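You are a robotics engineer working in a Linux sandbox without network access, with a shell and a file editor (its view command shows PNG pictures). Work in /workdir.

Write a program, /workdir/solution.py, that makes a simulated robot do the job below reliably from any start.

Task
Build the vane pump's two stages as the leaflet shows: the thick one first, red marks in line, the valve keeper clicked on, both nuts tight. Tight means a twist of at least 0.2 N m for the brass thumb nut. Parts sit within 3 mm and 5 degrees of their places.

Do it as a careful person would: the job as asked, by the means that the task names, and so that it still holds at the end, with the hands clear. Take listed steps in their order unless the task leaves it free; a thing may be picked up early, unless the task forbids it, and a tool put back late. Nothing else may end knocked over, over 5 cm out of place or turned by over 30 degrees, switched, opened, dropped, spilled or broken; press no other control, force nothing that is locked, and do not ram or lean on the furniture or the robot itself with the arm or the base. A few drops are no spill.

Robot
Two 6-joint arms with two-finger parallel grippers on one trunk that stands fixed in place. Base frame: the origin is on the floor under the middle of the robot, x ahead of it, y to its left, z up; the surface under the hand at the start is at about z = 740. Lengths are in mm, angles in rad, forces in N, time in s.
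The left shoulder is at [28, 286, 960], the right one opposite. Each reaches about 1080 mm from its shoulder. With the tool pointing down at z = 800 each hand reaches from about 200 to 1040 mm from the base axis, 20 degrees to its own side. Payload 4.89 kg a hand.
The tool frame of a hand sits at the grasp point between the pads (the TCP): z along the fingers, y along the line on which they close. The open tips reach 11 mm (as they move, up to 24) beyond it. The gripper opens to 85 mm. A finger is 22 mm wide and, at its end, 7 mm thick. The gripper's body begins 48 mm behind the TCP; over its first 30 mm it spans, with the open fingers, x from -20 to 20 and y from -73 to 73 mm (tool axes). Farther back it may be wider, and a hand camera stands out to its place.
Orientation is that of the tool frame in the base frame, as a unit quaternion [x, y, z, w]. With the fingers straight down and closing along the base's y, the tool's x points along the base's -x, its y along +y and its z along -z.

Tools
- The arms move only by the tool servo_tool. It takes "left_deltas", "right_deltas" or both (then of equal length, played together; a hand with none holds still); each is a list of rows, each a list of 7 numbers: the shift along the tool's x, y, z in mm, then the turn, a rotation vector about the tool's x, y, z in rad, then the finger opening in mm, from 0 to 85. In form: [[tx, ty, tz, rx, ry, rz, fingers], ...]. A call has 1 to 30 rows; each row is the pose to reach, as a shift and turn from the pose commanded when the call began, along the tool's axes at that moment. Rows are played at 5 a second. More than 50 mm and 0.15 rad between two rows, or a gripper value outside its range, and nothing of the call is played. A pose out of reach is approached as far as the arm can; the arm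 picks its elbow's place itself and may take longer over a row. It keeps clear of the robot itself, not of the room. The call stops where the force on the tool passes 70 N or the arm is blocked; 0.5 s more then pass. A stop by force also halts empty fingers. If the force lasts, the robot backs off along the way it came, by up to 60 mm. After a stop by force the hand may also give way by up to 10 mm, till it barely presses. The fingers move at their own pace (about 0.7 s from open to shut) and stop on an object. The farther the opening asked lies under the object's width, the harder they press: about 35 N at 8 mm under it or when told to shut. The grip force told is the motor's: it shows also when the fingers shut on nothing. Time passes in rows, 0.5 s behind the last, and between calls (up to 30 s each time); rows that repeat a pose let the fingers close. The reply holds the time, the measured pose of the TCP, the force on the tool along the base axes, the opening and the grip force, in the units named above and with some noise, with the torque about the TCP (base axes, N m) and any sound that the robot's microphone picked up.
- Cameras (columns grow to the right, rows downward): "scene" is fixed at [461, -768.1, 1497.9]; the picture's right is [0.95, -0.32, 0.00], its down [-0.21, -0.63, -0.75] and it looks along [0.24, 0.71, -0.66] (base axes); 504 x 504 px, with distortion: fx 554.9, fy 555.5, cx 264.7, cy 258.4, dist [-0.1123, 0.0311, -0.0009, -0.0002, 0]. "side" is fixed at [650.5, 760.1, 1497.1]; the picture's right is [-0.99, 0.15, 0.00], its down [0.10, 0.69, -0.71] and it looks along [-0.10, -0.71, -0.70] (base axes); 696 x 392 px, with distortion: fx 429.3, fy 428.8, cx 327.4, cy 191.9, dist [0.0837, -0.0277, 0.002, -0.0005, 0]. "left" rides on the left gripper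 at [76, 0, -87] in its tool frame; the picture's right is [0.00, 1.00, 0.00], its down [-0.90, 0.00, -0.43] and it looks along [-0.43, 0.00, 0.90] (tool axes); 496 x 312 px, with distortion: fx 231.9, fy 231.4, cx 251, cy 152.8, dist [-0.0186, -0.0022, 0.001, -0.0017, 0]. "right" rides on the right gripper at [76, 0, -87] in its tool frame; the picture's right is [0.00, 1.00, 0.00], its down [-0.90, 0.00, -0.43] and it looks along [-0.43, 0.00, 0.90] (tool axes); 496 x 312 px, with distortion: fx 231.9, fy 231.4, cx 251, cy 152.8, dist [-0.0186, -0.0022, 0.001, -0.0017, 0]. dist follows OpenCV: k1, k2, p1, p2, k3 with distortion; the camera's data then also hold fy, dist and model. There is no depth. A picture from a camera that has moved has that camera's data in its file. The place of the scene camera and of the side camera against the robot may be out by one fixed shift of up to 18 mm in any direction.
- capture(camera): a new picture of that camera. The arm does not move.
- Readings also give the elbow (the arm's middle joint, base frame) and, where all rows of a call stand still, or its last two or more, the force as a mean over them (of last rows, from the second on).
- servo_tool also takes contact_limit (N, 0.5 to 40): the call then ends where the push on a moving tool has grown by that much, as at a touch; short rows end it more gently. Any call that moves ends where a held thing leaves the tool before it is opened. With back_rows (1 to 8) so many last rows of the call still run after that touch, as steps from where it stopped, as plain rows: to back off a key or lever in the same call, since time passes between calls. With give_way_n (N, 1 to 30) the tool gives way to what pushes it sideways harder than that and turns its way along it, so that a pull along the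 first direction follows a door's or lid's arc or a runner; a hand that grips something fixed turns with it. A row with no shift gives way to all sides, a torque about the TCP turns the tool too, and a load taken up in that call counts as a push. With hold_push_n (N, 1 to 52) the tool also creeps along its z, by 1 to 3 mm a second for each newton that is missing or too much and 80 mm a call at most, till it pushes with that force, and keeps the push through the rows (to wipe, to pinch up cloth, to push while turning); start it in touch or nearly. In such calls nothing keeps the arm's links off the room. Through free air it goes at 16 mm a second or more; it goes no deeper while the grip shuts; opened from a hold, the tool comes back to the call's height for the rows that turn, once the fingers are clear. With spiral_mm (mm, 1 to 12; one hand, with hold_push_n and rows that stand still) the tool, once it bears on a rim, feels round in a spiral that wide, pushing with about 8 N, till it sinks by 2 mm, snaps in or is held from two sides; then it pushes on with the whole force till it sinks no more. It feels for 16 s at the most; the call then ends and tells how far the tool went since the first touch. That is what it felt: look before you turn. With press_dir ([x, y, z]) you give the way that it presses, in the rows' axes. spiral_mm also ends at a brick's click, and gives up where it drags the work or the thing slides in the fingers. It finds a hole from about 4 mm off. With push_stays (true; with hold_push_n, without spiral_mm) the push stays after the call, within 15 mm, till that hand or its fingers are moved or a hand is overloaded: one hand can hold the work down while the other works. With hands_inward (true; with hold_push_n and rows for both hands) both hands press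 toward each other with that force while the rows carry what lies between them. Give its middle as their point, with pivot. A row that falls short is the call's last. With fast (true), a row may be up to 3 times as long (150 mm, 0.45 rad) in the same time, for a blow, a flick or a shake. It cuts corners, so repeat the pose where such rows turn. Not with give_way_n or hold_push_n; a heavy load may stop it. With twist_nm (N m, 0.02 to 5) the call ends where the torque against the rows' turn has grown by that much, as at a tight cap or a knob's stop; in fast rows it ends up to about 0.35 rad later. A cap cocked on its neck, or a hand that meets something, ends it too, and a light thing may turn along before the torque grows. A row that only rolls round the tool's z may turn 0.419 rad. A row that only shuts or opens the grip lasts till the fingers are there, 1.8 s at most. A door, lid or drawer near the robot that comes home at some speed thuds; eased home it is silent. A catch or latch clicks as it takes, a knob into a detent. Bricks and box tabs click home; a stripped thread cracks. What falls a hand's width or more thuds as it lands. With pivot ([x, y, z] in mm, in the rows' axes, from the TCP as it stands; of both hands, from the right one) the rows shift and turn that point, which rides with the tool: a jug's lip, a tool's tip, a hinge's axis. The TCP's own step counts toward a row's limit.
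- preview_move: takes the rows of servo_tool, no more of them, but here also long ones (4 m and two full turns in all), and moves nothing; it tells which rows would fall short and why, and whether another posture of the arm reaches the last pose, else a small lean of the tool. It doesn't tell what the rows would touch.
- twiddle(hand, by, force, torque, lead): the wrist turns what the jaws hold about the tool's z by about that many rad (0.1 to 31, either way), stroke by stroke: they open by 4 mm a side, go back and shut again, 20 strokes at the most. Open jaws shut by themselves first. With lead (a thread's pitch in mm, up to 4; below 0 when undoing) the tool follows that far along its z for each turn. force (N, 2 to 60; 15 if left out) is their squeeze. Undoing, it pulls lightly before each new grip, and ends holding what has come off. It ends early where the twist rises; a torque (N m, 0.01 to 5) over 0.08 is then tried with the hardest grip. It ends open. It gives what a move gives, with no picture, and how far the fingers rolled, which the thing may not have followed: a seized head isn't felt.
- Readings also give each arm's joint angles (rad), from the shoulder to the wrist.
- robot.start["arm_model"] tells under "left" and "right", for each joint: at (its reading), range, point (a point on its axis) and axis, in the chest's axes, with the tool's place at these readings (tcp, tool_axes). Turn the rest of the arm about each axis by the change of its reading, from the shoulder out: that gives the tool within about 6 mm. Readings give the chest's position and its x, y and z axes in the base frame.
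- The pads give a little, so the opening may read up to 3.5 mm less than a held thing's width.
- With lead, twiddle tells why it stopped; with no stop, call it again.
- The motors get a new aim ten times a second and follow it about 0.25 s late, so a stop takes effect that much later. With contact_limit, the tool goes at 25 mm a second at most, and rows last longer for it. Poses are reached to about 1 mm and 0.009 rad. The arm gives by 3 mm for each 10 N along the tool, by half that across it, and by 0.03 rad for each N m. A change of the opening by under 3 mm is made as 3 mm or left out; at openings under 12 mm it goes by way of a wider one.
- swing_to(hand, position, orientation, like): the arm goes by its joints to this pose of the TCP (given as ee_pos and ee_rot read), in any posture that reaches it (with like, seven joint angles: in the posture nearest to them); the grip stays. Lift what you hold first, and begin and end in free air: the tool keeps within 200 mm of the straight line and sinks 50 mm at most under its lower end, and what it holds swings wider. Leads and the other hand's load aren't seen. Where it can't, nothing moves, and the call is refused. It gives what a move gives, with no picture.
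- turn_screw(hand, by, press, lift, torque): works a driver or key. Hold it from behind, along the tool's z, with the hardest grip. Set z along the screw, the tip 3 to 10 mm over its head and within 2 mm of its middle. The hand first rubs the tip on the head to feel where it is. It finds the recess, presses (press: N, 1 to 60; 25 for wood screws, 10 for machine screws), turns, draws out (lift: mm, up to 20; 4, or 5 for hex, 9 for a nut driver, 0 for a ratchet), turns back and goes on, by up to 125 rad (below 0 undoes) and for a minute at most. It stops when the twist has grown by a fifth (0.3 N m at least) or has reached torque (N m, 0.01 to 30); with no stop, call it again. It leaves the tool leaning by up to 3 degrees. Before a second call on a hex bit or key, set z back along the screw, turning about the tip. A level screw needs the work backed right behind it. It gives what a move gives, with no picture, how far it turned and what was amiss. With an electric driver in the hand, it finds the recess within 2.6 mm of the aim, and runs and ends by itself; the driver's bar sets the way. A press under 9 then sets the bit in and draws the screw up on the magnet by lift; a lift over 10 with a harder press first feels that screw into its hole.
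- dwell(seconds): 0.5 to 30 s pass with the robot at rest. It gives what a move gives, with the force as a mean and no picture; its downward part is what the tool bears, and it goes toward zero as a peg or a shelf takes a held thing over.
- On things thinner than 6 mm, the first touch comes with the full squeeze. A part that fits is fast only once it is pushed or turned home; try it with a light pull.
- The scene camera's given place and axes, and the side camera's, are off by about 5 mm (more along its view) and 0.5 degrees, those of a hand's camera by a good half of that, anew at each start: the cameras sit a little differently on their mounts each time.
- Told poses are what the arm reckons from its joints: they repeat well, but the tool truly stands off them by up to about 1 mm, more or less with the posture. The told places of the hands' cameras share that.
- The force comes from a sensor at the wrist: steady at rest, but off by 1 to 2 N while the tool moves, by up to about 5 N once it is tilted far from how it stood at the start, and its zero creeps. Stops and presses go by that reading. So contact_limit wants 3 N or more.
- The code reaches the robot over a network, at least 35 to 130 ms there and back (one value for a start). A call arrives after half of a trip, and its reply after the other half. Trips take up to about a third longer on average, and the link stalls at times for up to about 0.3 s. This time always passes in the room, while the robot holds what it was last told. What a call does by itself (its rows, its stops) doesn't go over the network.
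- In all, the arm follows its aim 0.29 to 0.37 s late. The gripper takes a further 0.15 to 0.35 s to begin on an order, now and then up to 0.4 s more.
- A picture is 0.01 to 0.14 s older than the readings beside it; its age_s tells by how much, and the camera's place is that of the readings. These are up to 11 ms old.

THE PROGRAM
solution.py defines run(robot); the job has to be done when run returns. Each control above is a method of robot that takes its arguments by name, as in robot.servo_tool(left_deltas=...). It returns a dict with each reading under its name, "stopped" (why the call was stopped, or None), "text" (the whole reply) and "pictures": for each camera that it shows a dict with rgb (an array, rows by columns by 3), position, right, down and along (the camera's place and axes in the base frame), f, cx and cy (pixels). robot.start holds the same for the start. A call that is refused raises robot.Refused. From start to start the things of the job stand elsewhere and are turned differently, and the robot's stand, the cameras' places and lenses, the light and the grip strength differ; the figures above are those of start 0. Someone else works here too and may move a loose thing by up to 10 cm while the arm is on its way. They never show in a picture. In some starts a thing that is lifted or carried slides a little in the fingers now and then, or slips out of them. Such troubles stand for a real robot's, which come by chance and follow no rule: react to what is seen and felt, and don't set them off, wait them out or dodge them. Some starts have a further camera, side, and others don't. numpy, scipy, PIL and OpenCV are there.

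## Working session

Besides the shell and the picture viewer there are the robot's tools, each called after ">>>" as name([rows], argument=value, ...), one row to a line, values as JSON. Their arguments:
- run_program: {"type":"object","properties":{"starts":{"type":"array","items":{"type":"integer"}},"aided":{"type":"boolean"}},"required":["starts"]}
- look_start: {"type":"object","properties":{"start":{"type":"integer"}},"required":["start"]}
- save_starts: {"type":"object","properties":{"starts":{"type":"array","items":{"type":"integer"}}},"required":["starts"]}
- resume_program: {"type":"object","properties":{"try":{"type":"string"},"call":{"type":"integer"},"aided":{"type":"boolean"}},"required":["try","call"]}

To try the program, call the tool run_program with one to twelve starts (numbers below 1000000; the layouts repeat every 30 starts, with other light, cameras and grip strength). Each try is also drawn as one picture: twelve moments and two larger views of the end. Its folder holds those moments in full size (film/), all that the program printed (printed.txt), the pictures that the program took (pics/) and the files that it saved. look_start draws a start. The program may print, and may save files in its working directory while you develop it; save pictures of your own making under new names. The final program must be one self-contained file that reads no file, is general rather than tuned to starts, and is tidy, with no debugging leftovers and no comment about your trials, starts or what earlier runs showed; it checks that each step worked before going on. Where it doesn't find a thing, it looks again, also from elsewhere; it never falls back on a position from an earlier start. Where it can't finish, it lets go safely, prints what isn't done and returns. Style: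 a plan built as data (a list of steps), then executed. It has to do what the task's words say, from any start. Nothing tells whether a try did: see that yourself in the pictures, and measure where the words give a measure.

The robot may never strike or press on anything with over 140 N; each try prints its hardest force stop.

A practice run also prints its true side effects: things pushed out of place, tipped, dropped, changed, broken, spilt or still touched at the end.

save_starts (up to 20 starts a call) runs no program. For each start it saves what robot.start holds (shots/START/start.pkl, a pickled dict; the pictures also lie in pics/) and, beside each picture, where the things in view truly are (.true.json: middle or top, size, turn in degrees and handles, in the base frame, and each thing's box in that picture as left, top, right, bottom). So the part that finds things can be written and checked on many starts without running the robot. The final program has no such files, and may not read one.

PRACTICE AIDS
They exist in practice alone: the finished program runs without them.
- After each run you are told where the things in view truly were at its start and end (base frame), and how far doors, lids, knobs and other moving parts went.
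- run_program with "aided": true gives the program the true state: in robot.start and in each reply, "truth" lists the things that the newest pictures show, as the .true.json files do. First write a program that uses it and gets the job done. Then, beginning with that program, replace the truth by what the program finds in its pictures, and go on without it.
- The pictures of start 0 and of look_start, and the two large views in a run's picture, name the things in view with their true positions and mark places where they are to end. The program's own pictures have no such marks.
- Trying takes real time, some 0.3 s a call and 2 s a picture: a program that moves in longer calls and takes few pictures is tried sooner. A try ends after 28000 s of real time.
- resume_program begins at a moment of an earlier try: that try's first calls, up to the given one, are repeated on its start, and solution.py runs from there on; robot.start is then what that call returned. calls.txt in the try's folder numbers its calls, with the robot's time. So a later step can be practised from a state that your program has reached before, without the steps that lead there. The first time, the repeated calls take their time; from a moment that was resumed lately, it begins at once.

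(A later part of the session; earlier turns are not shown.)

```bash
cd /workdir; cat src/60_job.py
```

```text
# ---------------------------------------------------------------- getting about

class Stuck(Exception):
    """The work can't go on."""


class Bench:
    """The two hands, what is known to stand on the table, and the ways round it."""

    def __init__(self, robot):
        self.robot = robot
        self.hands = [Hand(robot, side) for side in ("left", "right")]
        self.busy = self.hands[0]
        self.pump = self.leaflet = None
        self.holders, self.fitted, self.stock = [], [], []

    @property
    def fixtures(self):
        return [body for body in (self.pump, self.leaflet, *self.holders, *self.fitted) if body]

    def obstacles(self, but=None):
        return self.fixtures + [part.body for part in self.stock if part is not but]

    @property
    def decks(self):
        """The bodies on which a part may come to lie."""
        stack = [body for body in self.fitted if body.shape.radius > 40]
        loose = [part.body for part in self.stock if part.kind.shape.radius > 40 and part.body.pose[2, 2] > 0.99]
        return [self.pump, *self.holders, *stack[-1:], *loose]

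    def hands_for(self, place):
        """Both hands, first the one on whose side of the pump a place lies; near the middle, the one at work."""
        return self.hands if place[1] + 40 * self.busy.sign > self.pump.pose[1, 3] else self.hands[::-1]

    def clearance(self, hand, pose):
        """The tool's height at which the hand and its load pass over the loose parts and the studs."""
        points = Body(gripper(round(hand.opening)), pose).skin
        if hand.held:
            points = np.vstack([points, carry(pose, hand.held.skin)])
        over_pump = norm(points[:, :2] - self.pump.pose[:2, 3], axis=1) < 90 if self.pump else True
        return pose[2, 3] + (TABLE + np.where(over_pump, STUD_TOP + 12, 48 if hand.held else 88) - points[:, 2]).max()

    def hop(self, hand, corners):
        """Poses through the corners, raised as far as what lies under them asks."""
        poses = corners[:1] + [pose for a, b in zip(corners, corners[1:]) for pose in hand.line(a, b, 35)]
        needs = np.array([self.clearance(hand, pose) for pose in poses])
        needs = np.maximum(needs[:-1], needs[1:])
        needs[0], needs[-1] = max(needs[0], corners[0][2, 3]), max(needs[-1], corners[-1][2, 3])
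        heights = np.minimum(np.maximum.accumulate(needs), np.maximum.accumulate(needs[::-1])[::-1])
        way = [corners[0]]
        for start, end, height in zip(poses, poses[1:], heights):
            way += [at_height(start, height)] * int(abs(height - way[-1][2, 3]) > 6) + [at_height(end, height)]
        return way[1:]

    def route(self, hand, goal):
        """Up, across and down; round the leaflet where that is in the way."""
        detours = [[]]
        for back in (80, 160, 260):
            inward = [shift(-back) @ pose for pose in (hand.pose, goal)]
            detours += [inward[:1], inward[1:], inward]

        def room(way):
            if any(not 230 < hand.posture(pose).stretch < 812 for pose in way[:-1]):
                return -1
            return min([15] + [Body(gripper(85), pose).gap([self.leaflet], 15) for pose in way[1:-1] if self.leaflet])

        ways, rooms = [], []
        for detour in detours:
            ways.append(self.hop(hand, [hand.pose, *detour, goal]))
            rooms.append(room(ways[-1]))
            if rooms[-1] >= 15:
                break
        return ways[np.argmax(rooms)] + [goal]

    def park(self, hand):
        if apart(hand.pose, hand.rest)[0] > 20:
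            hand.move(*self.route(hand, hand.rest))

    def travel(self, hand, goal, opening=None):
        """Brings a hand to a pose in free air, with the other one out of the way. Tells whether it got there."""
        self.park(next(other for other in self.hands if other is not hand))
        self.busy = hand
        for _ in range(2):
            low = self.clearance(hand, hand.pose) - hand.place[2]
            if opening is not None and opening > hand.opening + 3 and low > 0:
                hand.move(raised(hand.pose, low), rest=0)
            if not hand.move(*self.route(hand, goal), opening=opening, rest=2):
                break
            hand.move(raised(hand.pose, 40))
        return np.less(apart(hand.pose, goal), (4, 0.04)).all()

    def can_stand(self, hand, pose):
        return hand.reaches(pose) and Body(gripper(85), pose).gap(self.fixtures, 12) >= 12

    def look_from(self, hand, pose):
        self.travel(hand, pose, 85)
        return hand.look()

    def can_see(self, hand, pose, points):
        hidden = [body.hides(points + Z, carry(pose, CAMERA[:3, 3])) for body in self.fixtures]
        return np.any(hidden, axis=0).mean() < 0.25 and self.can_stand(hand, pose)


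# ---------------------------------------------------------------- finding things

class Lookout(Bench):
    """Finds the pump and the loose parts."""

    def __init__(self, robot):
        super().__init__(robot)
        self.blanks = []

    def find_pump(self):
        views = [View(hand, self.robot.start["pictures"][hand.side]) for hand in self.hands]
        for hand, x, y in ((None, 0, 0), *((hand, x, 120 * hand.sign) for x in (560, 700) for hand in self.hands)):
            if hand:
                views = [self.look_from(hand, shift(x, y, 1070) @ DOWN)]
            fits = [(match([view], body), body) for guess in search(views, PUMP, TABLE, (650, 0), (350, 450), 2)
                    for view in views for body in [refine([view], guess, reaches=(5, 4, 3, 2, 1.5))]]
            merit, pump = max(fits, key=lambda fit: fit[0])
            if merit > 0.33:
                self.pump = pump
                return self.find_leaflet(views)
        raise Stuck("the pump's base was not found")

    def find_leaflet(self, views):
        margin = search(views, MARGIN, TABLE, carry(self.pump.pose, 200 * Y)[:2], (100, 200), 1)[0].pose
        if margin[:3, 1] @ self.pump.pose[:3, 1] < 0:
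            margin = margin @ turn(np.pi * Z)
        self.leaflet = Body(LEAFLET, margin @ shift(0, -5) @ turn(-0.49 * X))

    def calibrate(self, hand, first):
        """Learns the camera's mount from the pump's base, and makes the arms agree on where that is."""
        x, y = self.pump.pose[:2, 3]
        views = [self.look_from(hand, placed(x, y, TABLE + 175, yaw) @ turn(lean * Y) @ DOWN)
                 for yaw, lean in ((0, 0), (0, 0.45), (0, -0.6), (np.pi / 2, 0), (-np.pi / 2, 0))]
        seen = refine(views, self.pump, freedom((5 * X, 5 * Y, Z), (0.1 * Z,)),
                      reaches=(10, 8, 6, 4, 3, 2, 1.5, 1.5, 1.2), calibrate=True)
        if match(views, seen) < 0.4:
            raise Stuck(f"the {hand.side} camera does not show the pump's base well")
        if first:
            self.pump = Body(seen.shape, at_height(seen.pose, TABLE))
        hand.frame = self.pump.pose @ inv(seen.pose)
        hand.pose = views[-1].tool

    def scan(self, hand, middle, rows, columns):
        """Views from a grid round the middle; where the hand can't stand, from farther back."""
        views = []
        for index, aside in enumerate(columns):
            for ahead in rows[::(-1) ** index]:
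                poses = (shift(middle[0] + ahead - back, middle[1] + aside, TABLE + 195) @ DOWN for back in (0, 30, 60))
                pose = next((pose for pose in poses if self.can_stand(hand, pose)), None)
                views += [] if pose is None else [self.look_from(hand, pose)]
        return views

    def survey(self, hand, rows):
        """Views of the hand's side of the table."""
        return self.scan(hand, self.pump.pose[:2, 3], rows, (110, 300) if hand.sign > 0 else (-60, -240, -420))

    def get_ready(self):
        """Finds the pump, the leaflet, the loose parts and their holders."""
        self.find_pump()
        views = []
        for hand in self.hands[::-1]:
            self.calibrate(hand, first=not views)
            views += self.survey(hand, (-200, -60, 80))
        self.find_leaflet(views)
        middle, span = self.pump.pose[:2, 3] + (10, -50), (320, 540)
        self.holders = [part.body for part in take_stock(views, [VANE_BLOCK], [], self.fixtures, middle, span)[:1]]
        self.stock = take_stock(views, KINDS, [self.pump], self.fixtures, middle, span)
        self.holders += [Body(BAFFLE_REST, at_height(part.body.pose, TABLE)) for part in self.stock
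                         if part.kind == BAFFLE and part.body.pose[2, 3] > TABLE + 12]
        log("holders", [b.pose[:3, 3] for b in self.holders], len(self.stock))

    def seek(self, kind, views, middle, span):
        """Adds to the stock what the views show of a kind, however it lies."""
        def may_carry(part):
            return kind.colour.hue is not None and part.kind.colour != kind.colour and part.kind.shape.radius > 40

        taken = [part.body for part in self.stock if part.merit > 0.35 and not may_carry(part)]
        seen = take_stock(views, [kind], self.decks, self.fixtures, middle, span, True, taken, 4)
        seen = [part for part in seen if all(norm(part.body.middle - blank) > 10 for blank in self.blanks)][:4]
        log("seek", [(part.body.middle, round(part.merit, 2), tilt_of(part.body)) for part in seen], truth_all(kind))
        self.stock += seen
        return seen

    def seek_near(self, kind, place):
        self.robot.note("seek", name=kind.name, place=place)
        return self.seek(kind, self.scan(self.hands_for(place)[0], place, (-130, -20, 90), (-90, 90)), place, 220)

    def seek_everywhere(self, kind, rows):
        views = [view for hand in self.hands for view in self.survey(hand, rows)]
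        return self.seek(kind, views, self.pump.pose[:2, 3] + (10, -50), (380, 600))

    def look_at(self, body, count):
        """Views of a body from different sides, as many as can be had."""
        views, points = [], body.face
        place = np.array([*body.middle[:2], points[:, 2].mean()])
        for hand, height, yaw, (ahead, aside) in itertools.product(
                self.hands_for(place), (90, 150), (0, 0.8, -0.8, 1.6, -1.6),
                ((0, 65), (0, -65), (55, 0), (-70, 0))):
            pose = placed(*place + height * Z, yaw) @ shift(ahead, aside) @ DOWN
            sight = unit(carry(pose, CAMERA[:3, 3]) - place)
            if all(norm(sight - unit(view.eye - place)) > 0.35 for view in views) and self.can_see(hand, pose, points):
                views.append(self.look_from(hand, pose))
                if len(views) == count:
                    break
        return views

    def inspect(self, part):
        """Puts what really lies at a part's place into the stock in its stead."""
        kind, place = part.kind, part.body.middle
        self.stock.remove(part)
        self.robot.note("inspect", name=kind.name, pose=part.body.pose)
        rivals = [other for other in KINDS if other != kind and other.colour == kind.colour
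                  and 0.7 < other.shape.radius / kind.shape.radius < 1.4]
        seen = identify(self.look_at(part.body, 3), part, rivals, self.decks, self.fixtures)
        log("inspect", seen.kind.name, round(seen.merit, 2), tilt_of(seen.body), seen.body.middle, truth_of(None, seen.kind, seen.body))
        if seen.merit < 0.33:
            self.blanks.append(place)
            return None
        if seen.kind != kind:
            self.blanks.append(place)
        self.stock = [other for other in self.stock if other.kind != seen.kind or not overlap(other.body, seen.body)] + [seen]
        return seen

    def find(self, kind):
        """A loose part of a kind, seen from close by. Where none is left, the whole table is searched."""
        surveys = [(-270, -130, 10, 150), (-320, -200, -70, 70, 200)]
        while True:
            part = max((part for part in self.stock if part.kind == kind), key=lambda part: part.merit, default=None)
            if part is None and not surveys:
                raise Stuck(f"no {kind.name} was found")
            if part is None:
                self.seek_everywhere(kind, surveys.pop(0))
                continue
            seen = self.inspect(part)
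            if seen and seen.kind == kind and (not kind.marked or self.read_mark(seen)):
                return seen
            if seen and seen.kind == kind:
                seen.merit -= 0.1
                self.doubts = getattr(self, "doubts", 0) + 1
                if self.doubts > 4:
                    raise Stuck("mark")
            elif part.merit > 0.35:
                self.seek_near(kind, part.body.middle)

    def read_mark(self, part):
        """Turns a stator's frame so that its red mark lies at -y. Tells whether that is sure."""
        plain = []
        for side in sorted((part.body.pose @ spin for spin in part.kind.alike), key=lambda side: -side[0, 1]):
            level, wall = placed(*side[:3, 3], yaw_of(side)), carry(side, [(x, -29.5, 9) for x in (-12, 0, 12)])
            stands = ((hand, level @ placed(0, -out, height, np.pi / 2 + yaw) @ DOWN) for hand in self.hands_for(side[:3, 3])
                      for out, height in ((70, 110), (40, 90), (110, 190)) for yaw in (0, 0.5, -0.5))
            stand = next((stand for stand in stands if self.can_see(*stand, wall)), None)
            if stand is None:
                continue
            view = self.look_from(*stand)
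            seen = judge([view], part.kind, Body(part.kind.shape, side), self.fixtures)
            log("mark", round(seen.merit, 2), round(redness(view, seen.body), 2))
            if seen.merit < 0.3:
                return False
            if redness(view, seen.body) > 0.25:
                part.body = Body(part.kind.shape, side)
                return True
            plain.append(side)
        if len(plain) == 1:
            part.body = Body(part.kind.shape, plain[0] @ turn(np.pi * Z))
        return len(plain) == 1


# ---------------------------------------------------------------- choosing a grip

class Hold(NamedTuple):
    """A way to move a part: the tool in the part's frame, the width gripped, the part's pose before and after."""
    cost: float
    hand: Hand
    tool: np.ndarray
    width: float
    start: np.ndarray
    end: np.ndarray
    to_seat: bool = False


def pinch(tips, lean, width):
    """The tool's pose with its finger tips at a point, leaning about y; the camera is on the side of -x."""
    return shift(*tips) @ turn(lean * Y) @ DOWN @ shift(0, 0, -tip_reach(width))


def pinch_frames(part):
    """Frames on the part whose y is a line that the fingers can close along, and whose z points up."""
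    x, y, z = part.body.pose[:3, :3].T
    if part.kind.shape.solids[0].r == part.kind.shape.solids[0].a and (abs(z[2]) < 0.8 or not part.kind.period):
        x = unit(np.cross(z, Z)) if abs(z[2]) < 0.999 else x
        axes = [turn(spin * z)[:3, :3] @ x for spin in np.arange(6) * np.pi / 6] if abs(z[2]) > 0.8 else [x, z]
    else:
        axes = [x, y, z]
    for axis in (sign * axis for axis in axes if abs(axis[2]) < 0.55 for sign in (1, -1)):
< truncated lines 301-329 >
...s not self.busy)

    def plan_fitting(self, part, step):
        """The best hold that takes an upright part straight to its seat."""
        kind, grip, others = part.kind, GRIPS[part.kind], self.obstacles(but=part)
        starts = [part.body.pose @ spin for spin in kind.turns]
        seats = [self.pump.pose @ shift(*step.seat) @ spin for spin in kind.turns]
        asides = (0, 10, -10, 22, -22) if kind.shape.radius > 40 else (0,)
        ways = sorted((25 * abs(lean) + 0.4 * abs(aside) + 4 * higher + self.hand_cost(hand, part.body.middle), lean, aside, higher, index, flip)
                      for lean in (0, 0.2, -0.2, 0.4, -0.4) for aside in asides for higher in (0, 1, 2)
                      for index, hand in enumerate(self.hands) for flip in (0, np.pi)[:1 + bool(kind.period)])
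        best = Hold(np.inf, *[None] * 5)
        for cost, lean, aside, higher, index, flip in ways:
            if cost >= min(best.cost, 25):
                break
            hand, tips = self.hands[index], grip.tips + higher + 11 * abs(np.sin(lean))
            if tips - 11 * abs(np.sin(lean)) + max(0, 11 - kind.shape.solids[0].a) * abs(np.sin(lean)) > kind.shape.solids[0].z1 - 2:
                continue
            tool = shift(grip.aside + aside, 0, tips) @ turn((grip.lean + lean) * Y) @ turn(flip * Z) @ pinch((0, 0, 0), 0, grip.width)
            taking = [self.effort(hand, pose @ tool, grip.width, 12, others) for pose in starts]
            if cost + min(taking) >= best.cost:
                continue
            leaving = [self.effort(hand, raised(pose, step.short) @ tool, grip.width, 7, self.fixtures)
                       if hand.reaches(raised(pose @ tool, STUD_TOP + 12 - step.seat[2])) else np.inf for pose in seats]
            hold = Hold(cost + min(taking) + min(leaving), hand, tool, grip.width, starts[np.argmin(taking)], seats[np.argmin(leaving)], True)
            best = min(best, hold, key=lambda hold: hold.cost)
        return best

    def plan_righting(self, part):
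        """The best hold that brings a part into the open and, by a quarter turn, nearer to standing upright."""
        others, holds = self.obstacles(but=part), []
        for (frame, (length, width, height)), hand in itertools.product(pinch_frames(part), self.hands):
            ways = [(lean, aside, 0, 8 * abs(lean) + 0.2 * abs(aside)) for lean in (0, 0.4, -0.4) for aside in (0, 0.5 * length + 3, -0.5 * length - 3)]
            ways += [(lean, min(length - 0.7 - 11 * np.cos(lean), 11 - length), np.pi / 2, extra) for lean, extra in ((-0.52, 0), (-0.4, 3))]
            for lean, aside, quarter, cost in ways:
                depth = max(0.7 + 11 * abs(np.sin(lean)) - height, -3)
                pose = frame @ pinch((aside, 0, depth), lean, 2 * width)
                end = turn(quarter * Y) @ inv(frame) @ part.body.pose
                upright = abs(end[2, 2]) if part.kind.reversible else end[2, 2]
                cost += 35 * round(1 - upright) + self.hand_cost(hand, frame[:3, 3]) + self.effort(hand, pose, 2 * width, 12, others)
                holds.append(Hold(cost, hand, inv(part.body.pose) @ pose, 2 * width, part.body.pose, end))
        best = min(holds, key=lambda hold: hold.cost, default=Hold(np.inf, *[None] * 5))
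        return best if best.cost == np.inf else best._replace(end=self.free_place(best.hand, Body(part.kind.shape, best.end), best.tool, best.width, others, part.body.middle))

    def free_place(self, hand, body, tool, width, others, near):
        """A pose on the open table at which the hand can set a body down that is held and turned like this."""
        level = shift(*-body.middle[:2], TABLE - body.skin[:, 2].min()) @ body.pose
        spots = [self.pump.pose[:3, 3] + (ahead, aside, 0) for ahead in range(-200, 101, 30) for aside in range(-390, 331, 30)]
        size = norm(body.skin - body.middle, axis=1).max()
        rooms = [min(other.distance(spot + np.outer((3, 10), Z), 200) for other in others) - size for spot in spots]
        costs = [0.02 * norm((spot - near)[:2]) + 0.3 * max(0, 45 - room) + self.hand_cost(hand, spot) for spot, room in zip(spots, rooms)]
        best, least = None, np.inf
        for index in np.argsort(costs)[:25]:
            for yaw in np.arange(12) * np.pi / 6 if costs[index] < least else ():
                pose = placed(*spots[index][:2], 0, yaw) @ level
                heading = hand.posture(pose @ tool).heading
                cost = costs[index] + self.effort(hand, pose @ tool, width, 12, others) + 4 * abs((pose @ tool)[:2, 2] @ (np.cos(heading), np.sin(heading)))
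                if cost < least:
                    best, least = pose, cost
        if best is None:
            raise Stuck("no free place is within reach")
        return best

    def plan(self, part, step):
        hold = self.plan_fitting(part, step) if part.body.pose[2, 2] > 0.85 else None
        if hold is None or hold.cost > 30:
            righting = self.plan_righting(part)
            hold = righting if hold is None or righting.cost + 15 < hold.cost else hold
        if hold.cost == np.inf:
            raise Stuck(f"the {part.kind.name} is out of reach")
        log("hold", hold.hand.side, round(hold.cost, 1), "seat" if hold.to_seat else ("to", hold.end[:3, 3], round(hold.end[2, 2], 1)), "width", round(hold.width, 1), "tool", hold.tool[:3, 3], hold.tool[:3, 2].round(2).tolist())
        return hold


# ---------------------------------------------------------------- building

class Builder(Planner):
    """Carries out the steps."""

    def pick_up(self, part, hold):
        """Takes the part, if it is still where it was seen. Tells whether it is in the fingers."""
        hand, kind, goal = hold.hand, part.kind, hold.start @ hold.tool
        up = unit(np.cross(np.cross(goal[:3, 1], Z), goal[:3, 1]))
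        over = part.body.skin[:, 2].max() - Body(jaws(round(hold.width)), goal).skin[:, 2].min()
        over = min(over, 15)
        if not self.travel(hand, shift(*up * (over + 28)) @ goal, hold.width + 12):
            self.misses.append(goal)
            return False
        self.robot.note("hover", name=kind.name, pose=hold.start)
        seen = judge([hand.look()], kind, Body(kind.shape, hold.start), self.fixtures, freedom((3 * X, 3 * Y)), (5, 3, 2, 1.5, 1.5))
        log("hover", round(seen.merit, 2), seen.body.middle - part.body.middle)
        if seen.merit < min(0.35, 0.7 * part.merit) or apart(seen.body.pose, hold.start)[0] > 3.5:
            self.misses.append(goal)
            return False
        planned, goal = goal, seen.body.pose @ hold.tool
        hand.move(shift(*up * (over + 4)) @ goal, rest=0)
        hand.move(goal, stride=5, contact_limit=5, rest=2)
        self.robot.note("around", name=kind.name, pose=seen.body.pose)
        hand.look()
        if apart(hand.pose, goal)[0] < 2.5:
            hand.grip(hold.width - 9)
            log("grip", hand.opening, hand.reply[hand.side + "_finger_force"], hand.force)
        else:
            log("descent stopped", hand.place - goal[:3, 3], hand.force)
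        if not hand.asked + 2 < hand.opening < hold.width + 3:
            self.misses.append(planned)
            hand.grip(hold.width + 12)
            hand.move(shift(*up * (over + 10)) @ hand.pose)
            return False
        held = inv(hold.tool)
        held[[0, 2], 3] = (inv(hand.pose) @ seen.body.pose)[[0, 2], 3]
        hand.held = Body(kind.shape, held)
        self.stock.remove(part)
        hand.move(raised(hand.pose, 25), stride=10, rest=2)
        self.gauge(hand, kind)
        return True

    def gauge(self, hand, kind):
        """Sees how the part sits in the fingers."""
        self.robot.note("held", name=kind.name, H=hand.held.pose)
        views = [hand.look()]
        x, y, z = hand.pose[:3, :3].T
        body = refine(views, Body(kind.shape, hand.pose @ hand.held.pose), freedom((x, 0.2 * y, 1.5 * Z), (0.02 * y, 0.005 * z)),
                      self.fixtures, (6, 4, 3, 2, 1.5, 1.5))
        held = inv(hand.pose) @ body.pose
        log("gauge", held[:3, 3] - hand.held.pose[:3, 3], np.degrees(turn_of(held @ inv(hand.held.pose))), round(match(views, body, self.fixtures), 2), truth_of(hand, kind, body))
        hand.held = Body(kind.shape, held)

    def put_down(self, hand, kind, pose):
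        """Sets the held part on the table."""
        goal = pose @ inv(hand.held.pose)
        self.travel(hand, raised(goal, 14))
        self.robot.note("down", name=kind.name, H=hand.held.pose)
        hand.look()
        hand.move(raised(goal, -3), stride=3, contact_limit=3.5)
        log("down", hand.place - goal[:3, 3], hand.force, hand.reply["stopped"])
        if kind.reversible and pose[2, 2] < -0.5:
            pose = pose @ shift(0, 0, kind.shape.height) @ DOWN
        self.stock.append(Part(kind, Body(kind.shape, pose), 0.5))
        self.let_go(hand, 12)

    def set_aside(self, hand, kind):
        """Sets the held part down as it is, on the nearest free place."""
        body = Body(kind.shape, hand.pose @ hand.held.pose)
        self.put_down(hand, kind, self.free_place(hand, body, inv(hand.held.pose), hand.opening, self.obstacles(), hand.place))

    def let_go(self, hand, spare=7):
        hand.held = None
        hand.grip(hand.opening + spare)
        hand.move(raised(hand.pose, 32), stride=16)

    def insert(self, hand, step, seat):
        """Brings the held part down its guide. Tells whether it got there."""
        entry = step.entry - step.seat[2]
        for twist in (0, 0.012, -0.012, 0):
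            target = seat @ turn(twist * Z)
            if not self.travel(hand, raised(target, STUD_TOP + 12 - step.seat[2]) @ inv(hand.held.pose)):
                return False
            self.gauge(hand, step.kind)
            goal = raised(target, step.short) @ inv(hand.held.pose)
            hand.move(raised(goal, entry - step.short + 4), stride=15)
            for _ in range(3):
                stopped = hand.move(raised(goal, 0 if step.short > 8 else -2), stride=4, contact_limit=6)
                hand.look()
                left = hand.place[2] - goal[2, 3]
                log("lower", bool(stopped), hand.place - goal[:3, 3], hand.force, heard(hand))
                if left < 1.5:
                    return True
                hand.play([hand.pose] * 3, hold_push_n=10, spiral_mm=3, press_dir=(-hand.pose[2, :3]).tolist())
                hand.look()
                log("spiral", hand.place - goal[:3, 3], hand.force, (hand.reply["stopped"] or "")[28:70])
                if hand.place[2] - goal[2, 3] < 1.5:
                    return True
                if hand.place[2] - goal[2, 3] > left - 1.5:
                    break
                goal = at_height(hand.pose, goal[2, 3])
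        return False

    def sits(self, kind, seat):
        """Whether the part is seen on its seat."""
        self.robot.note("placed", name=kind.name, pose=seat)
        views = self.look_at(Body(kind.shape, seat), 2)
        seen = max((judge(views, kind, Body(kind.shape, raised(seat, height)), self.fixtures, freedom((X, Y, 2 * Z)))
                    for height in (0, 4, 8, 12)), key=lambda seen: seen.merit)
        log("placed", len(views), seen.body.pose[:3, 3] - seat[:3, 3], round(seen.merit, 2), truth_of(None, kind, Body(kind.shape, seat)))
        return seen.merit > 0.2 and apart(seen.body.pose, seat)[0] < 3

    def click(self, hold, step):
        """Presses the keeper home with the shut fingers."""
        hand, goal = hold.hand, hold.end @ pinch(step.kind.shape.height * Z, 0, 0)
        self.travel(hand, raised(goal, 50), 0)
        hand.move(raised(goal, 12), stride=15, rest=2)
        hand.move(raised(goal, -2), stride=3, contact_limit=4)
        clicked = any("snap" in hand.play([hand.pose] * 6, hold_push_n=force)["text"] for force in (30, 36, 44))
        log("press", clicked, hand.place - goal[:3, 3])
        hand.move(raised(hand.pose, 30), stride=10)
        if not clicked:
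            raise Stuck("the valve keeper did not click")

    def tighten(self, hold, step):
        """Runs the nut down its stud until the twist is reached."""
        hand = hold.hand
        goal = hold.end @ pinch((GRIPS[step.kind].tips + step.short) * Z, 0, hold.width)
        self.travel(hand, raised(goal, 25), hold.width + 10)
        hand.move(goal, stride=5, contact_limit=8)
        for _ in range(8):
            reply = hand.read(self.robot.twiddle(hand=hand.side, by=31, lead=PITCH, torque=TWIST))
            hand.asked = min(hand.opening, 85)
            log("twiddle", reply["fingers rolled"], reply["stopped"], hand.place - hold.end[:3, 3], heard(hand))
            if "torque" in (reply["stopped"] or ""):
                break
        hand.move(raised(hand.pose, 32), stride=16)
        if "torque" not in (reply["stopped"] or "") or not self.sits(step.kind, hold.end):
            raise Stuck("a thumb nut did not get tight")

    def fit(self, step):
        """Brings a part to its seat. One that has moved, fallen or slipped is found and taken anew."""
        kind, self.blanks, self.misses = step.kind, [], []
        for _ in range(16):
            part = self.find(kind)
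            hold = self.plan(part, step)
            hand = hold.hand
            try:
                if not self.pick_up(part, hold):
                    continue
                if not hold.to_seat:
                    self.put_down(hand, kind, hold.end)
                    continue
                if not self.insert(hand, step, hold.end):
                    self.set_aside(hand, kind)
                    continue
            except Slipped:
                self.blanks = []
                log("SLIPPED", hand.place)
            place = hand.place
            self.let_go(hand)
            resting = raised(hold.end, step.short if step.finish else 0)
            if hold.to_seat and norm((place - hold.end[:3, 3])[:2]) < 45 and self.sits(kind, resting):
                if step.finish:
                    getattr(self, step.finish)(hold, step)
                self.fitted.append(Body(kind.shape, hold.end))
                return
            self.seek_near(kind, place)
        raise Stuck(f"the {kind.name} did not go in")

    def withdraw(self):
        """Sets down what a hand still holds and takes both hands away."""
        for hand in self.hands:
            with suppress(Stuck, Slipped, self.robot.Refused):
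                if hand.held:
                    self.set_aside(hand, PLAN[len(self.fitted)].kind)
            with suppress(Slipped, self.robot.Refused):
                self.park(hand)


def run(robot):
    builder = Builder(robot)
    try:
        builder.get_ready()
        for step in PLAN:
            log("=====", step.kind.name, "call", robot.n)
            builder.fit(step)
        print("The pump is built.")
    except (Stuck, robot.Refused) as trouble:
        print(f"Stopped: {trouble}. Not fitted: {', '.join(step.kind.name for step in PLAN[len(builder.fitted):])}.")
    builder.withdraw()
```

```bash
cd /workdir; sed -n 290,335p src/60_job.py; cat src/30_parts.py src/35_search.py src/50_plan.py
```

```text
def pinch_frames(part):
    """Frames on the part whose y is a line that the fingers can close along, and whose z points up."""
    x, y, z = part.body.pose[:3, :3].T
    if part.kind.shape.solids[0].r == part.kind.shape.solids[0].a and (abs(z[2]) < 0.8 or not part.kind.period):
        x = unit(np.cross(z, Z)) if abs(z[2]) < 0.999 else x
        axes = [turn(spin * z)[:3, :3] @ x for spin in np.arange(6) * np.pi / 6] if abs(z[2]) > 0.8 else [x, z]
    else:
        axes = [x, y, z]
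    for axis in (sign * axis for axis in axes if abs(axis[2]) < 0.55 for sign in (1, -1)):
        ahead = unit(np.cross(axis, Z))
        frame = facing(ahead, np.cross(ahead, axis))
        skin = carry(inv(frame), part.body.skin)
        if np.ptp(skin[:, 1]) < 70:
            yield frame @ shift(*(skin.min(0) + skin.max(0)) / 2), np.ptp(skin, axis=0) / 2


class Planner(Lookout):
    """Chooses the hand and the grip."""

    def __init__(self, robot):
        super().__init__(robot)
        self.misses = []

    def effort(self, hand, pose, width, spare, others):
        """How little a tool pose is to be liked: it is tight, twists the wrist, points the camera outward or has failed."""
        posture = hand.posture(pose)
        if not (hand.reaches(pose) and hand.reaches(raised(pose, 60))):
            return np.inf
        shut = Body(jaws(round(width)), pose)
        gap = min(Body(gripper(round(width + spare)), pose).gap(others, 12), shut.gap(others, 12),
                  min(body.distance(posture.joints, 80) for body in (self.pump, self.leaflet)) - 60)
        tight = max(0, 0.4 - min(gap, shut.skin[:, 2].min() - TABLE))
        outward = pose[:2, 0] @ unit(pose[:2, 3] - (400, self.pump.pose[1, 3]))
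        missed = sum(np.less(apart(pose, miss), (5, 0.15)).all() for miss in self.misses)
        return (12 - gap) * 0.3 + 30 * tight + abs(posture.roll) ** 3 / 15 + 0.5 * outward + 20 * missed

    def hand_cost(self, hand, place):
        return 0.02 * max(0, -hand.sign * (place[1] - self.pump.pose[1, 3])) + (hand is not self.busy)

    def plan_fitting(self, part, step):
        """The best hold that takes an upright part straight to its seat."""
        kind, grip, others = part.kind, GRIPS[part.kind], self.obstacles(but=part)
        starts = [part.body.pose @ spin for spin in kind.turns]
        seats = [self.pump.pose @ shift(*step.seat) @ spin for spin in kind.turns]


# ---------------------------------------------------------------- the pump and its parts
# The pump's frame lies on the table under the housing: x toward the inlet port, the red marks at -y.

STUD, STUD_TOP, SHAFT_Y, SHAFT_TOP, PIN_Y, PORT_X, BED_TOP = 36.0, 138.0, 3.5, 91.0, -17.0, 82.0, 10.0


class Colour(NamedTuple):
    """A hue and its spread in degrees with its least strength; or, with no hue, a grey."""
    hue: float = None
    spread: float = 0.0
    strength: float = 0.0
    darkest: float = 0.0
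    brightest: float = 9.0


GREY, BLACK, WHITE = Colour(), Colour(brightest=0.7), Colour(darkest=1.4)
RED, BROWN, BRASS = Colour(3, 7, 0.5), Colour(18, 7, 0.35), Colour(47, 12, 0.35)
GREEN, TEAL, BLUE = Colour(138, 14, 0.25), Colour(190, 18, 0.13), Colour(215, 14, 0.4)


class Kind(NamedTuple):
    """A sort of thing: its looks, the turn after which it looks the same, the heights it may stand at
    and the turns about x and y by which it may have fallen over."""
    name: str
    shape: Shape
    colour: Colour
    period: float = 0.0
    floors: tuple = (0,)
    falls: tuple = ()
    marked: bool = False

    @property
    def alike(self):
        """The turns about its axis after which it looks the same from above."""
        return [turn(yaw * Z) for yaw in np.arange(0, 6.2, self.period or np.pi / 6)]

    @property
    def turns(self):
        """Those of them that make no difference to the pump."""
        return self.alike[:1] if self.marked else self.alike

    @property
    def reversible(self):
        """Whether it is the same either way up."""
        return UPSIDE_DOWN not in self.falls


ON_SIDE, ON_EDGE, UPSIDE_DOWN = (np.pi / 2, 0), (0, np.pi / 2), (np.pi, 0)


def toppled(angle):
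    """The falls of a round part whose ends differ."""
    return (angle, 0), (-angle, 0), UPSIDE_DOWN


def plate(height, hole, *more):
    return Shape((Solid(46, 29, 16, 0, height), *more),
                 (disc(3.7, 0, height, STUD), disc(3.7, 0, height, -STUD), hole))


def rotor(height):
    return Shape((disc(17.9, 0, height),), (Solid(4, 5.5, 3.2, 0, height),),
                 (block(7.8, 20, -3, 3, 0, height), block(-20, -7.8, -3, 3, 0, height)))


def ring(radius, bore, height, *more):
    return Shape((disc(radius, max([0] + [solid.z1 for solid in more]), height), *more), (disc(bore, 0, height),))


PUMP = Kind("pump base", Shape(
    (Solid(120, 55, 1, BED_TOP - 0.1, BED_TOP, 15), Solid(50, 29, 16, BED_TOP, 28), disc(14, BED_TOP, 30, PORT_X),
     disc(2.9, 28, STUD_TOP, STUD), disc(2.9, 28, STUD_TOP, -STUD), Solid(3.5, 5, 2.5, 28, SHAFT_TOP, 0, SHAFT_Y)),
    (disc(9, BED_TOP, 30, PORT_X), block(-55, 55, -50.2, -35.8, BED_TOP, BED_TOP + 0.3))), TEAL, 2 * np.pi)
MARGIN = Kind("leaflet's lower margin", Shape((block(-210, 210, -5, 5, 0, 3),)), WHITE, np.pi)
LEAFLET = Shape((block(-225, 225, -4, 8, 0, 300),))
VANE_BLOCK = Kind("vane block", Shape((block(-85, 85, -25, 25, 0, 14),),
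                                      tuple(block(x - 7, x + 7, -3.5, 3.5, 8, 14) for x in (-60, -20, 20, 60))), GREY, np.pi)
BAFFLE_REST = Shape((block(-40, 40, -25, 25, 0, 3), *(block(x - 3.5, x + 3.5, -25, 25, 3, 14) for x in (-24, 24))))

THICK_STATOR = Kind("thick stator", plate(26, disc(22, 0, 26)), GREY, np.pi, marked=True)
THIN_STATOR = Kind("thin stator", plate(18, disc(22, 0, 18)), GREY, np.pi, marked=True)
MIDDLE_PLATE = Kind("middle plate", plate(10, disc(6.25, 0, 10, 0, SHAFT_Y)), BLACK, 2 * np.pi)
END_PLATE = Kind("end plate", plate(12, disc(6.25, 0, 12, 0, SHAFT_Y), disc(2.5, 12, 30, 0, PIN_Y)), GREY, 2 * np.pi)
BAFFLE = Kind("oil baffle", Shape((Solid(49, 22, 8, 0, 4),), (disc(3.7, 0, 4, STUD), disc(3.7, 0, 4, -STUD))),
              BLUE, np.pi, (14, 0))
THICK_ROTOR = Kind("thick rotor", rotor(25.6), GREY, np.pi, falls=(ON_SIDE, ON_EDGE))
THIN_ROTOR = Kind("thin rotor", rotor(17.6), GREY, np.pi, falls=(ON_SIDE, ON_EDGE))
LONG_VANE = Kind("long vane", Shape((block(-6, 6, -2.5, 2.5, 0, 25),)), BROWN, np.pi, (8, 0), (ON_SIDE, ON_EDGE))
SHORT_VANE = Kind("short vane", Shape((block(-6, 6, -2.5, 2.5, 0, 17),)), BROWN, np.pi, falls=(ON_SIDE, ON_EDGE))
VALVE = Kind("exhaust valve", ring(6, 3, 11, disc(9.5, 0, 2)), GREEN, falls=toppled(1.94))
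KEEPER = Kind("valve keeper", Shape((disc(7, 0, 12),), (disc(2.6, 0, 0.1),)), RED, falls=toppled(np.pi / 2))
SLEEVE = Kind("spacer sleeve", ring(7, 3.8, 26), GREY, falls=(ON_SIDE,))
NUT = Kind("thumb nut", ring(12.8, 3.3, 16), BRASS, falls=(ON_SIDE,))
STRAINER = Kind("inlet strainer", ring(11, 6.7, 30, disc(8, 0, 22)), BRASS, falls=toppled(1.43))
KINDS = (THICK_STATOR, THIN_STATOR, MIDDLE_PLATE, END_PLATE, BAFFLE, THICK_ROTOR, THIN_ROTOR,
         LONG_VANE, SHORT_VANE, VALVE, KEEPER, SLEEVE, NUT, STRAINER)


# ---------------------------------------------------------------- searching the table

def likeness(tint, colour):
    """From 0 to 1, how well tints suit a colour: a hue in degrees with its least strength, or a grey."""
    strength = norm(tint[..., :2], axis=-1)
    if colour.hue is None:
        plain = (2 - strength / 0.14).clip(0, 1)
        return plain * (1 - np.maximum(colour.darkest - tint[..., 2], tint[..., 2] - colour.brightest) / 0.3).clip(0, 1)
    off = abs(wrap(np.arctan2(tint[..., 1], tint[..., 0]) - np.radians(colour.hue)))
    return (strength / colour.strength * 1.5 - 0.5).clip(0, 1) * (2 - off / np.radians(colour.spread)).clip(0, 1)


def from_above(views, grid, colour):
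    """The views laid onto a level grid of points: two layers for the edges' run and one for the colour."""
    total, weight = np.zeros((*grid.shape[:2], 3), np.float32), np.full(grid.shape[:2], 1e-9, np.float32)
    for view in views:
        coarse = grid[::8, ::8]
        shown = np.argwhere(view.inside(view.project(coarse)) & (norm(coarse - view.eye, axis=2) < 1.8 * (view.eye[2] - TABLE)))
        if len(shown) == 0:
            continue
        patch = tuple(slice(max(0, 8 * low - 8), 8 * high + 8) for low, high in zip(shown.min(0), shown.max(0)))
        pixels = view.project(grid[patch]).astype(np.float32)
        by_x, by_y = np.gradient(pixels.view(np.complex64)[..., 0])
        straight, mirrored = (by_x - 1j * by_y).conj(), -(by_x + 1j * by_y)
        trust = sample(view.open_sight, pixels) * abs((by_x.conj() * by_y).imag)
        run = np.ascontiguousarray(sample(view.grain_of_edges, pixels)).view(np.complex64)[..., 0]
        laid = straight ** 2 * run + 2 * straight * mirrored * abs(run) + mirrored ** 2 * run.conj()
        laid *= abs(run) / (abs(laid) + 1e-9)
        total[patch] += np.dstack([laid.real, laid.imag, sample(likeness(view.tint, colour), pixels)]) * trust[..., None]
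        weight[patch] += trust
    return cv2.GaussianBlur(total / weight[..., None], (0, 0), 0.7)


@cache
def stencil(kind, yaw, step):
    """What from_above shows of a part's top face."""
    shape, half = kind.shape, int(kind.shape.radius / step) + 5
    layers = np.zeros((2 * half + 1, 2 * half + 1, 3), np.float32)
    rims = [rim for rim in shape.rims if abs(rim[0].z1 - shape.solids[0].z1) < 1]
    axes = turn(yaw * Z)[:2, :2]
    points, outward = (np.vstack([rim[k] for rim in rims]) @ axes.T for k in (1, 2))
    angle = 2 * np.arctan2(outward[:, 1], outward[:, 0])
    cells = np.round(points / step).astype(int) + half
    np.add.at(layers, tuple(cells.T), np.c_[-np.cos(angle), -np.sin(angle), 0 * angle] / len(angle))
    grid = np.dstack(np.mgrid[-half:half + 1, -half:half + 1]) * step @ axes
    face, around = shape.on_top(grid), abs(shape.solids[0].across(grid) - 3.5 * step) < step
    layers[..., 2] = 0.4 * (face / face.sum() - around / around.sum() * 0.5 * (kind.colour.hue is not None))
    return layers


def search(views, kind, floor, middle, span, count=40):
    """The likeliest places of a part on a level floor, within span of the middle."""
    radius = kind.shape.radius
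    step = float(np.clip(radius / 25, 1.2, 4))
    margin = stencil(kind, 0.0, step).shape[0] // 2
    axes = [centre + step * np.arange(-int(wide / step) - margin, int(wide / step) + margin + 1)
            for centre, wide in zip(middle, np.broadcast_to(span, 2))]
    grid = np.stack(np.meshgrid(*axes, floor + kind.shape.solids[0].z1, indexing="ij"), -1)[:, :, 0]
    layers = from_above(views, grid, kind.colour)
    yaws = np.linspace(0, kind.period, int(kind.period * radius / step / 1.7) + 1, endpoint=False)
    best = best_yaw = -1
    for yaw in yaws:
        score = cv2.matchTemplate(layers, stencil(kind, yaw, step), cv2.TM_CCORR)
        best, best_yaw = np.maximum(best, score), np.where(score > best, yaw, best_yaw)
    peaks = np.argwhere(best == ndimage.maximum_filter(best, int(min(radius, 20) / step) * 2 + 1))
    peaks = peaks[np.argsort(-best[tuple(peaks.T)])[:count]]
    return [Body(kind.shape, placed(*grid[row + margin, column + margin, :2], floor, best_yaw[row, column]))
            for row, column in peaks]


@dataclass(eq=False)
class Part:
    """A loose part as it was seen, and how sure that is."""
    kind: Kind
    body: Body
    merit: float


def redness(view, body):
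    """How much redder than the rest of that wall a stator is where its mark belongs."""
    wall = body.shape.solids[0]
    points = carry(body.pose, [[(x, -wall.b, share * wall.z1) for share in (0.3, 0.5, 0.7)] for x in range(-12, 13)])
    red = sample(view.tint, view.project(points))[..., 0].mean(1)
    return red[8:-8].max() - np.median(red)


def judge(views, kind, body, others, free=ON_TABLE, reaches=(3, 2, 1.5, 1.5)):
    """Fits a guess to the nearest views that show it."""
    shown = [(view, view.sees(body.face, others)) for view in views]
    shown = sorted((pair for pair in shown if pair[1].mean() > 0.6), key=lambda pair: norm(pair[0].eye - body.middle))[:3]
    if not shown:
        return Part(kind, body, 0.0)
    views = [view for view, _ in shown]
    body = refine(views, body, free, others, reaches)
    colour = np.mean([likeness(sample(view.tint, view.project(body.face[seen])), kind.colour).mean() for view, seen in shown])
    return Part(kind, body, match(views, body, others) * min(1, colour / 0.7))


@cache
def rests(kind):
    """Each pose in which a part may lie on a floor at the origin, with the outline to search for."""
    found = [(np.eye(4), kind)]
    for fall in kind.falls:
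        skin = carry(turn((*fall, 0)), kind.shape.skin)
        low, size = skin.min(0), np.ptp(skin, axis=0)
        rolls = kind.shape.solids[0].r > 1 and fall != UPSIDE_DOWN
        top = Solid(*size[:2] / 2, size[:2].min() / 2 if fall == UPSIDE_DOWN else 0.5, 0, size[2] * (0.65 if rolls else 1))
        found.append((shift(*-(low + size * (0.5, 0.5, 0))) @ turn((*fall, 0)), Kind(kind.name, Shape((top,)), kind.colour, np.pi)))
    return found


def guesses(views, kind, decks, middle, span, fallen=True):
    """Runs of likely poses, the best first: one for each way that the part may lie and each floor."""
    for rest, looks in rests(kind)[:None if fallen else 1]:
        for floor, deck in [(TABLE + floor, None) for floor in looks.floors] + [(deck.deck, deck) for deck in decks]:
            low, high = np.subtract(middle[:2], span), np.add(middle[:2], span)
            if deck:
                low, high = np.maximum(low, deck.skin[:, :2].min(0)), np.minimum(high, deck.skin[:, :2].max(0))
            if (low < high).all():
                yield [Body(kind.shape, body.pose @ rest) for body in search(views, looks, floor, (low + high) / 2, (high - low) / 2)
                       if not deck or deck.beside(body.middle) < 3]


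def buried(body, others):
    """Whether a body would stand inside or under one of the others."""
    foot = np.array([[*body.middle[:2], body.skin[:, 2].min() + 7]])
    return any(other.hides(foot, foot[0] + 20 * Z)[0] for other in others)


def overlap(first, second):
    """Whether two parts claim the same room."""
    if min(first.skin[:, 2].max() - second.skin[:, 2].min(), second.skin[:, 2].max() - first.skin[:, 2].min()) < 2:
        return False
    return any(a.beside(b.middle) < b.shape.solids[0].b * 0.8 for a, b in ((first, second), (second, first)))


def take_stock(views, kinds, decks, others, middle, span, fallen=False, taken=(), count=6):
    """The loose parts within span of the middle, where no room is taken. The big ones claim theirs first."""
    stock = []

    def free(body):
        return not (any(overlap(body, other) for other in (*taken, *(part.body for part in stock))) or buried(body, others))

    for least, most in ((40, 100), (15, 40), (0, 15)):
        seen = [judge(views, kind, body, others) for kind in kinds if least < kind.shape.radius <= most
                for bodies in guesses(views, kind, decks, middle, span, fallen)
                for body in itertools.islice(filter(free, bodies), count)]
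        for part in sorted(seen, key=lambda part: -part.merit):
            if part.merit > 0.25 and free(part.body):
                stock.append(part)
    return stock


def identify(views, part, rivals, decks, others):
    """The best reading of what lies at a part's place. The part's own kind and level poses go first."""
    def merit(seen):
        return seen.merit + 0.05 * (seen.kind == part.kind) - 0.06 * (seen not in level)

    level = [judge(views, kind, body, others) for kind in (part.kind, *rivals)
             for bodies in guesses(views, kind, decks, part.body.middle, 20) for body in bodies[:2] if not buried(body, others)]
    level = sorted(level, key=merit, reverse=True)[:5]
    tilted = [judge(views, seen.kind, seen.body, others, ANY_WAY, (6, 4, 4, 3, 2, 1.5, 1.5)) for seen in (*level, part)]
    return max(level + tilted, key=merit)


# ---------------------------------------------------------------- the plan

class Grip(NamedTuple):
    """How a part is held: its width between the pads and the tips' place over its foot."""
    width: float
    tips: float
    aside: float = 0.0
    lean: float = 0.0


GRIPS = {
    THICK_STATOR: Grip(58, 15), THIN_STATOR: Grip(58, 6), MIDDLE_PLATE: Grip(58, 2), END_PLATE: Grip(58, 2),
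    THICK_ROTOR: Grip(35.5, 17), THIN_ROTOR: Grip(35.5, 9),
    LONG_VANE: Grip(5, 17, 3.2, -0.035), SHORT_VANE: Grip(5, 9, 3.2, -0.035),
    VALVE: Grip(12, 4), KEEPER: Grip(14, 3), SLEEVE: Grip(14, 12), BAFFLE: Grip(44, -0.5),
    NUT: Grip(25.5, 5), STRAINER: Grip(22, 23),
}


class Step(NamedTuple):
    """A part, its seat in the pump's frame, the height where it meets its guide, and what finishes it.

    The hand brings it to short mm over the seat. It rests there, or, in a stator's bore, slides the rest.
    """
    kind: Kind
    seat: tuple
    entry: float
    short: float = 0.0
    finish: str = None


PLAN = [
    Step(THICK_STATOR, (0, 0, 28), STUD_TOP),
    Step(THICK_ROTOR, (0, SHAFT_Y, 28), SHAFT_TOP, 10.5),
    Step(LONG_VANE, (14.3, SHAFT_Y, 28), 54, 11),
    Step(LONG_VANE, (-14.3, SHAFT_Y, 28), 54, 11),
    Step(MIDDLE_PLATE, (0, 0, 54), STUD_TOP),
    Step(THIN_STATOR, (0, 0, 64), STUD_TOP),
    Step(THIN_ROTOR, (0, SHAFT_Y, 64), SHAFT_TOP, 10.5),
    Step(SHORT_VANE, (14.3, SHAFT_Y, 64), 82, 11),
    Step(SHORT_VANE, (-14.3, SHAFT_Y, 64), 82, 11),
    Step(END_PLATE, (0, 0, 82), STUD_TOP),
    Step(VALVE, (0, PIN_Y, 94), 112),
    Step(KEEPER, (0, PIN_Y, 105), 112, 2, "click"),
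    Step(SLEEVE, (STUD, 0, 94), STUD_TOP),
    Step(SLEEVE, (-STUD, 0, 94), STUD_TOP),
    Step(BAFFLE, (0, 0, 120), STUD_TOP),
    Step(NUT, (STUD, 0, 124), STUD_TOP, 6, "tighten"),
    Step(NUT, (-STUD, 0, 124), STUD_TOP, 6, "tighten"),
    Step(STRAINER, (PORT_X, 0, 10), 30),
]
TWIST, PITCH = 0.3, 1.0
```

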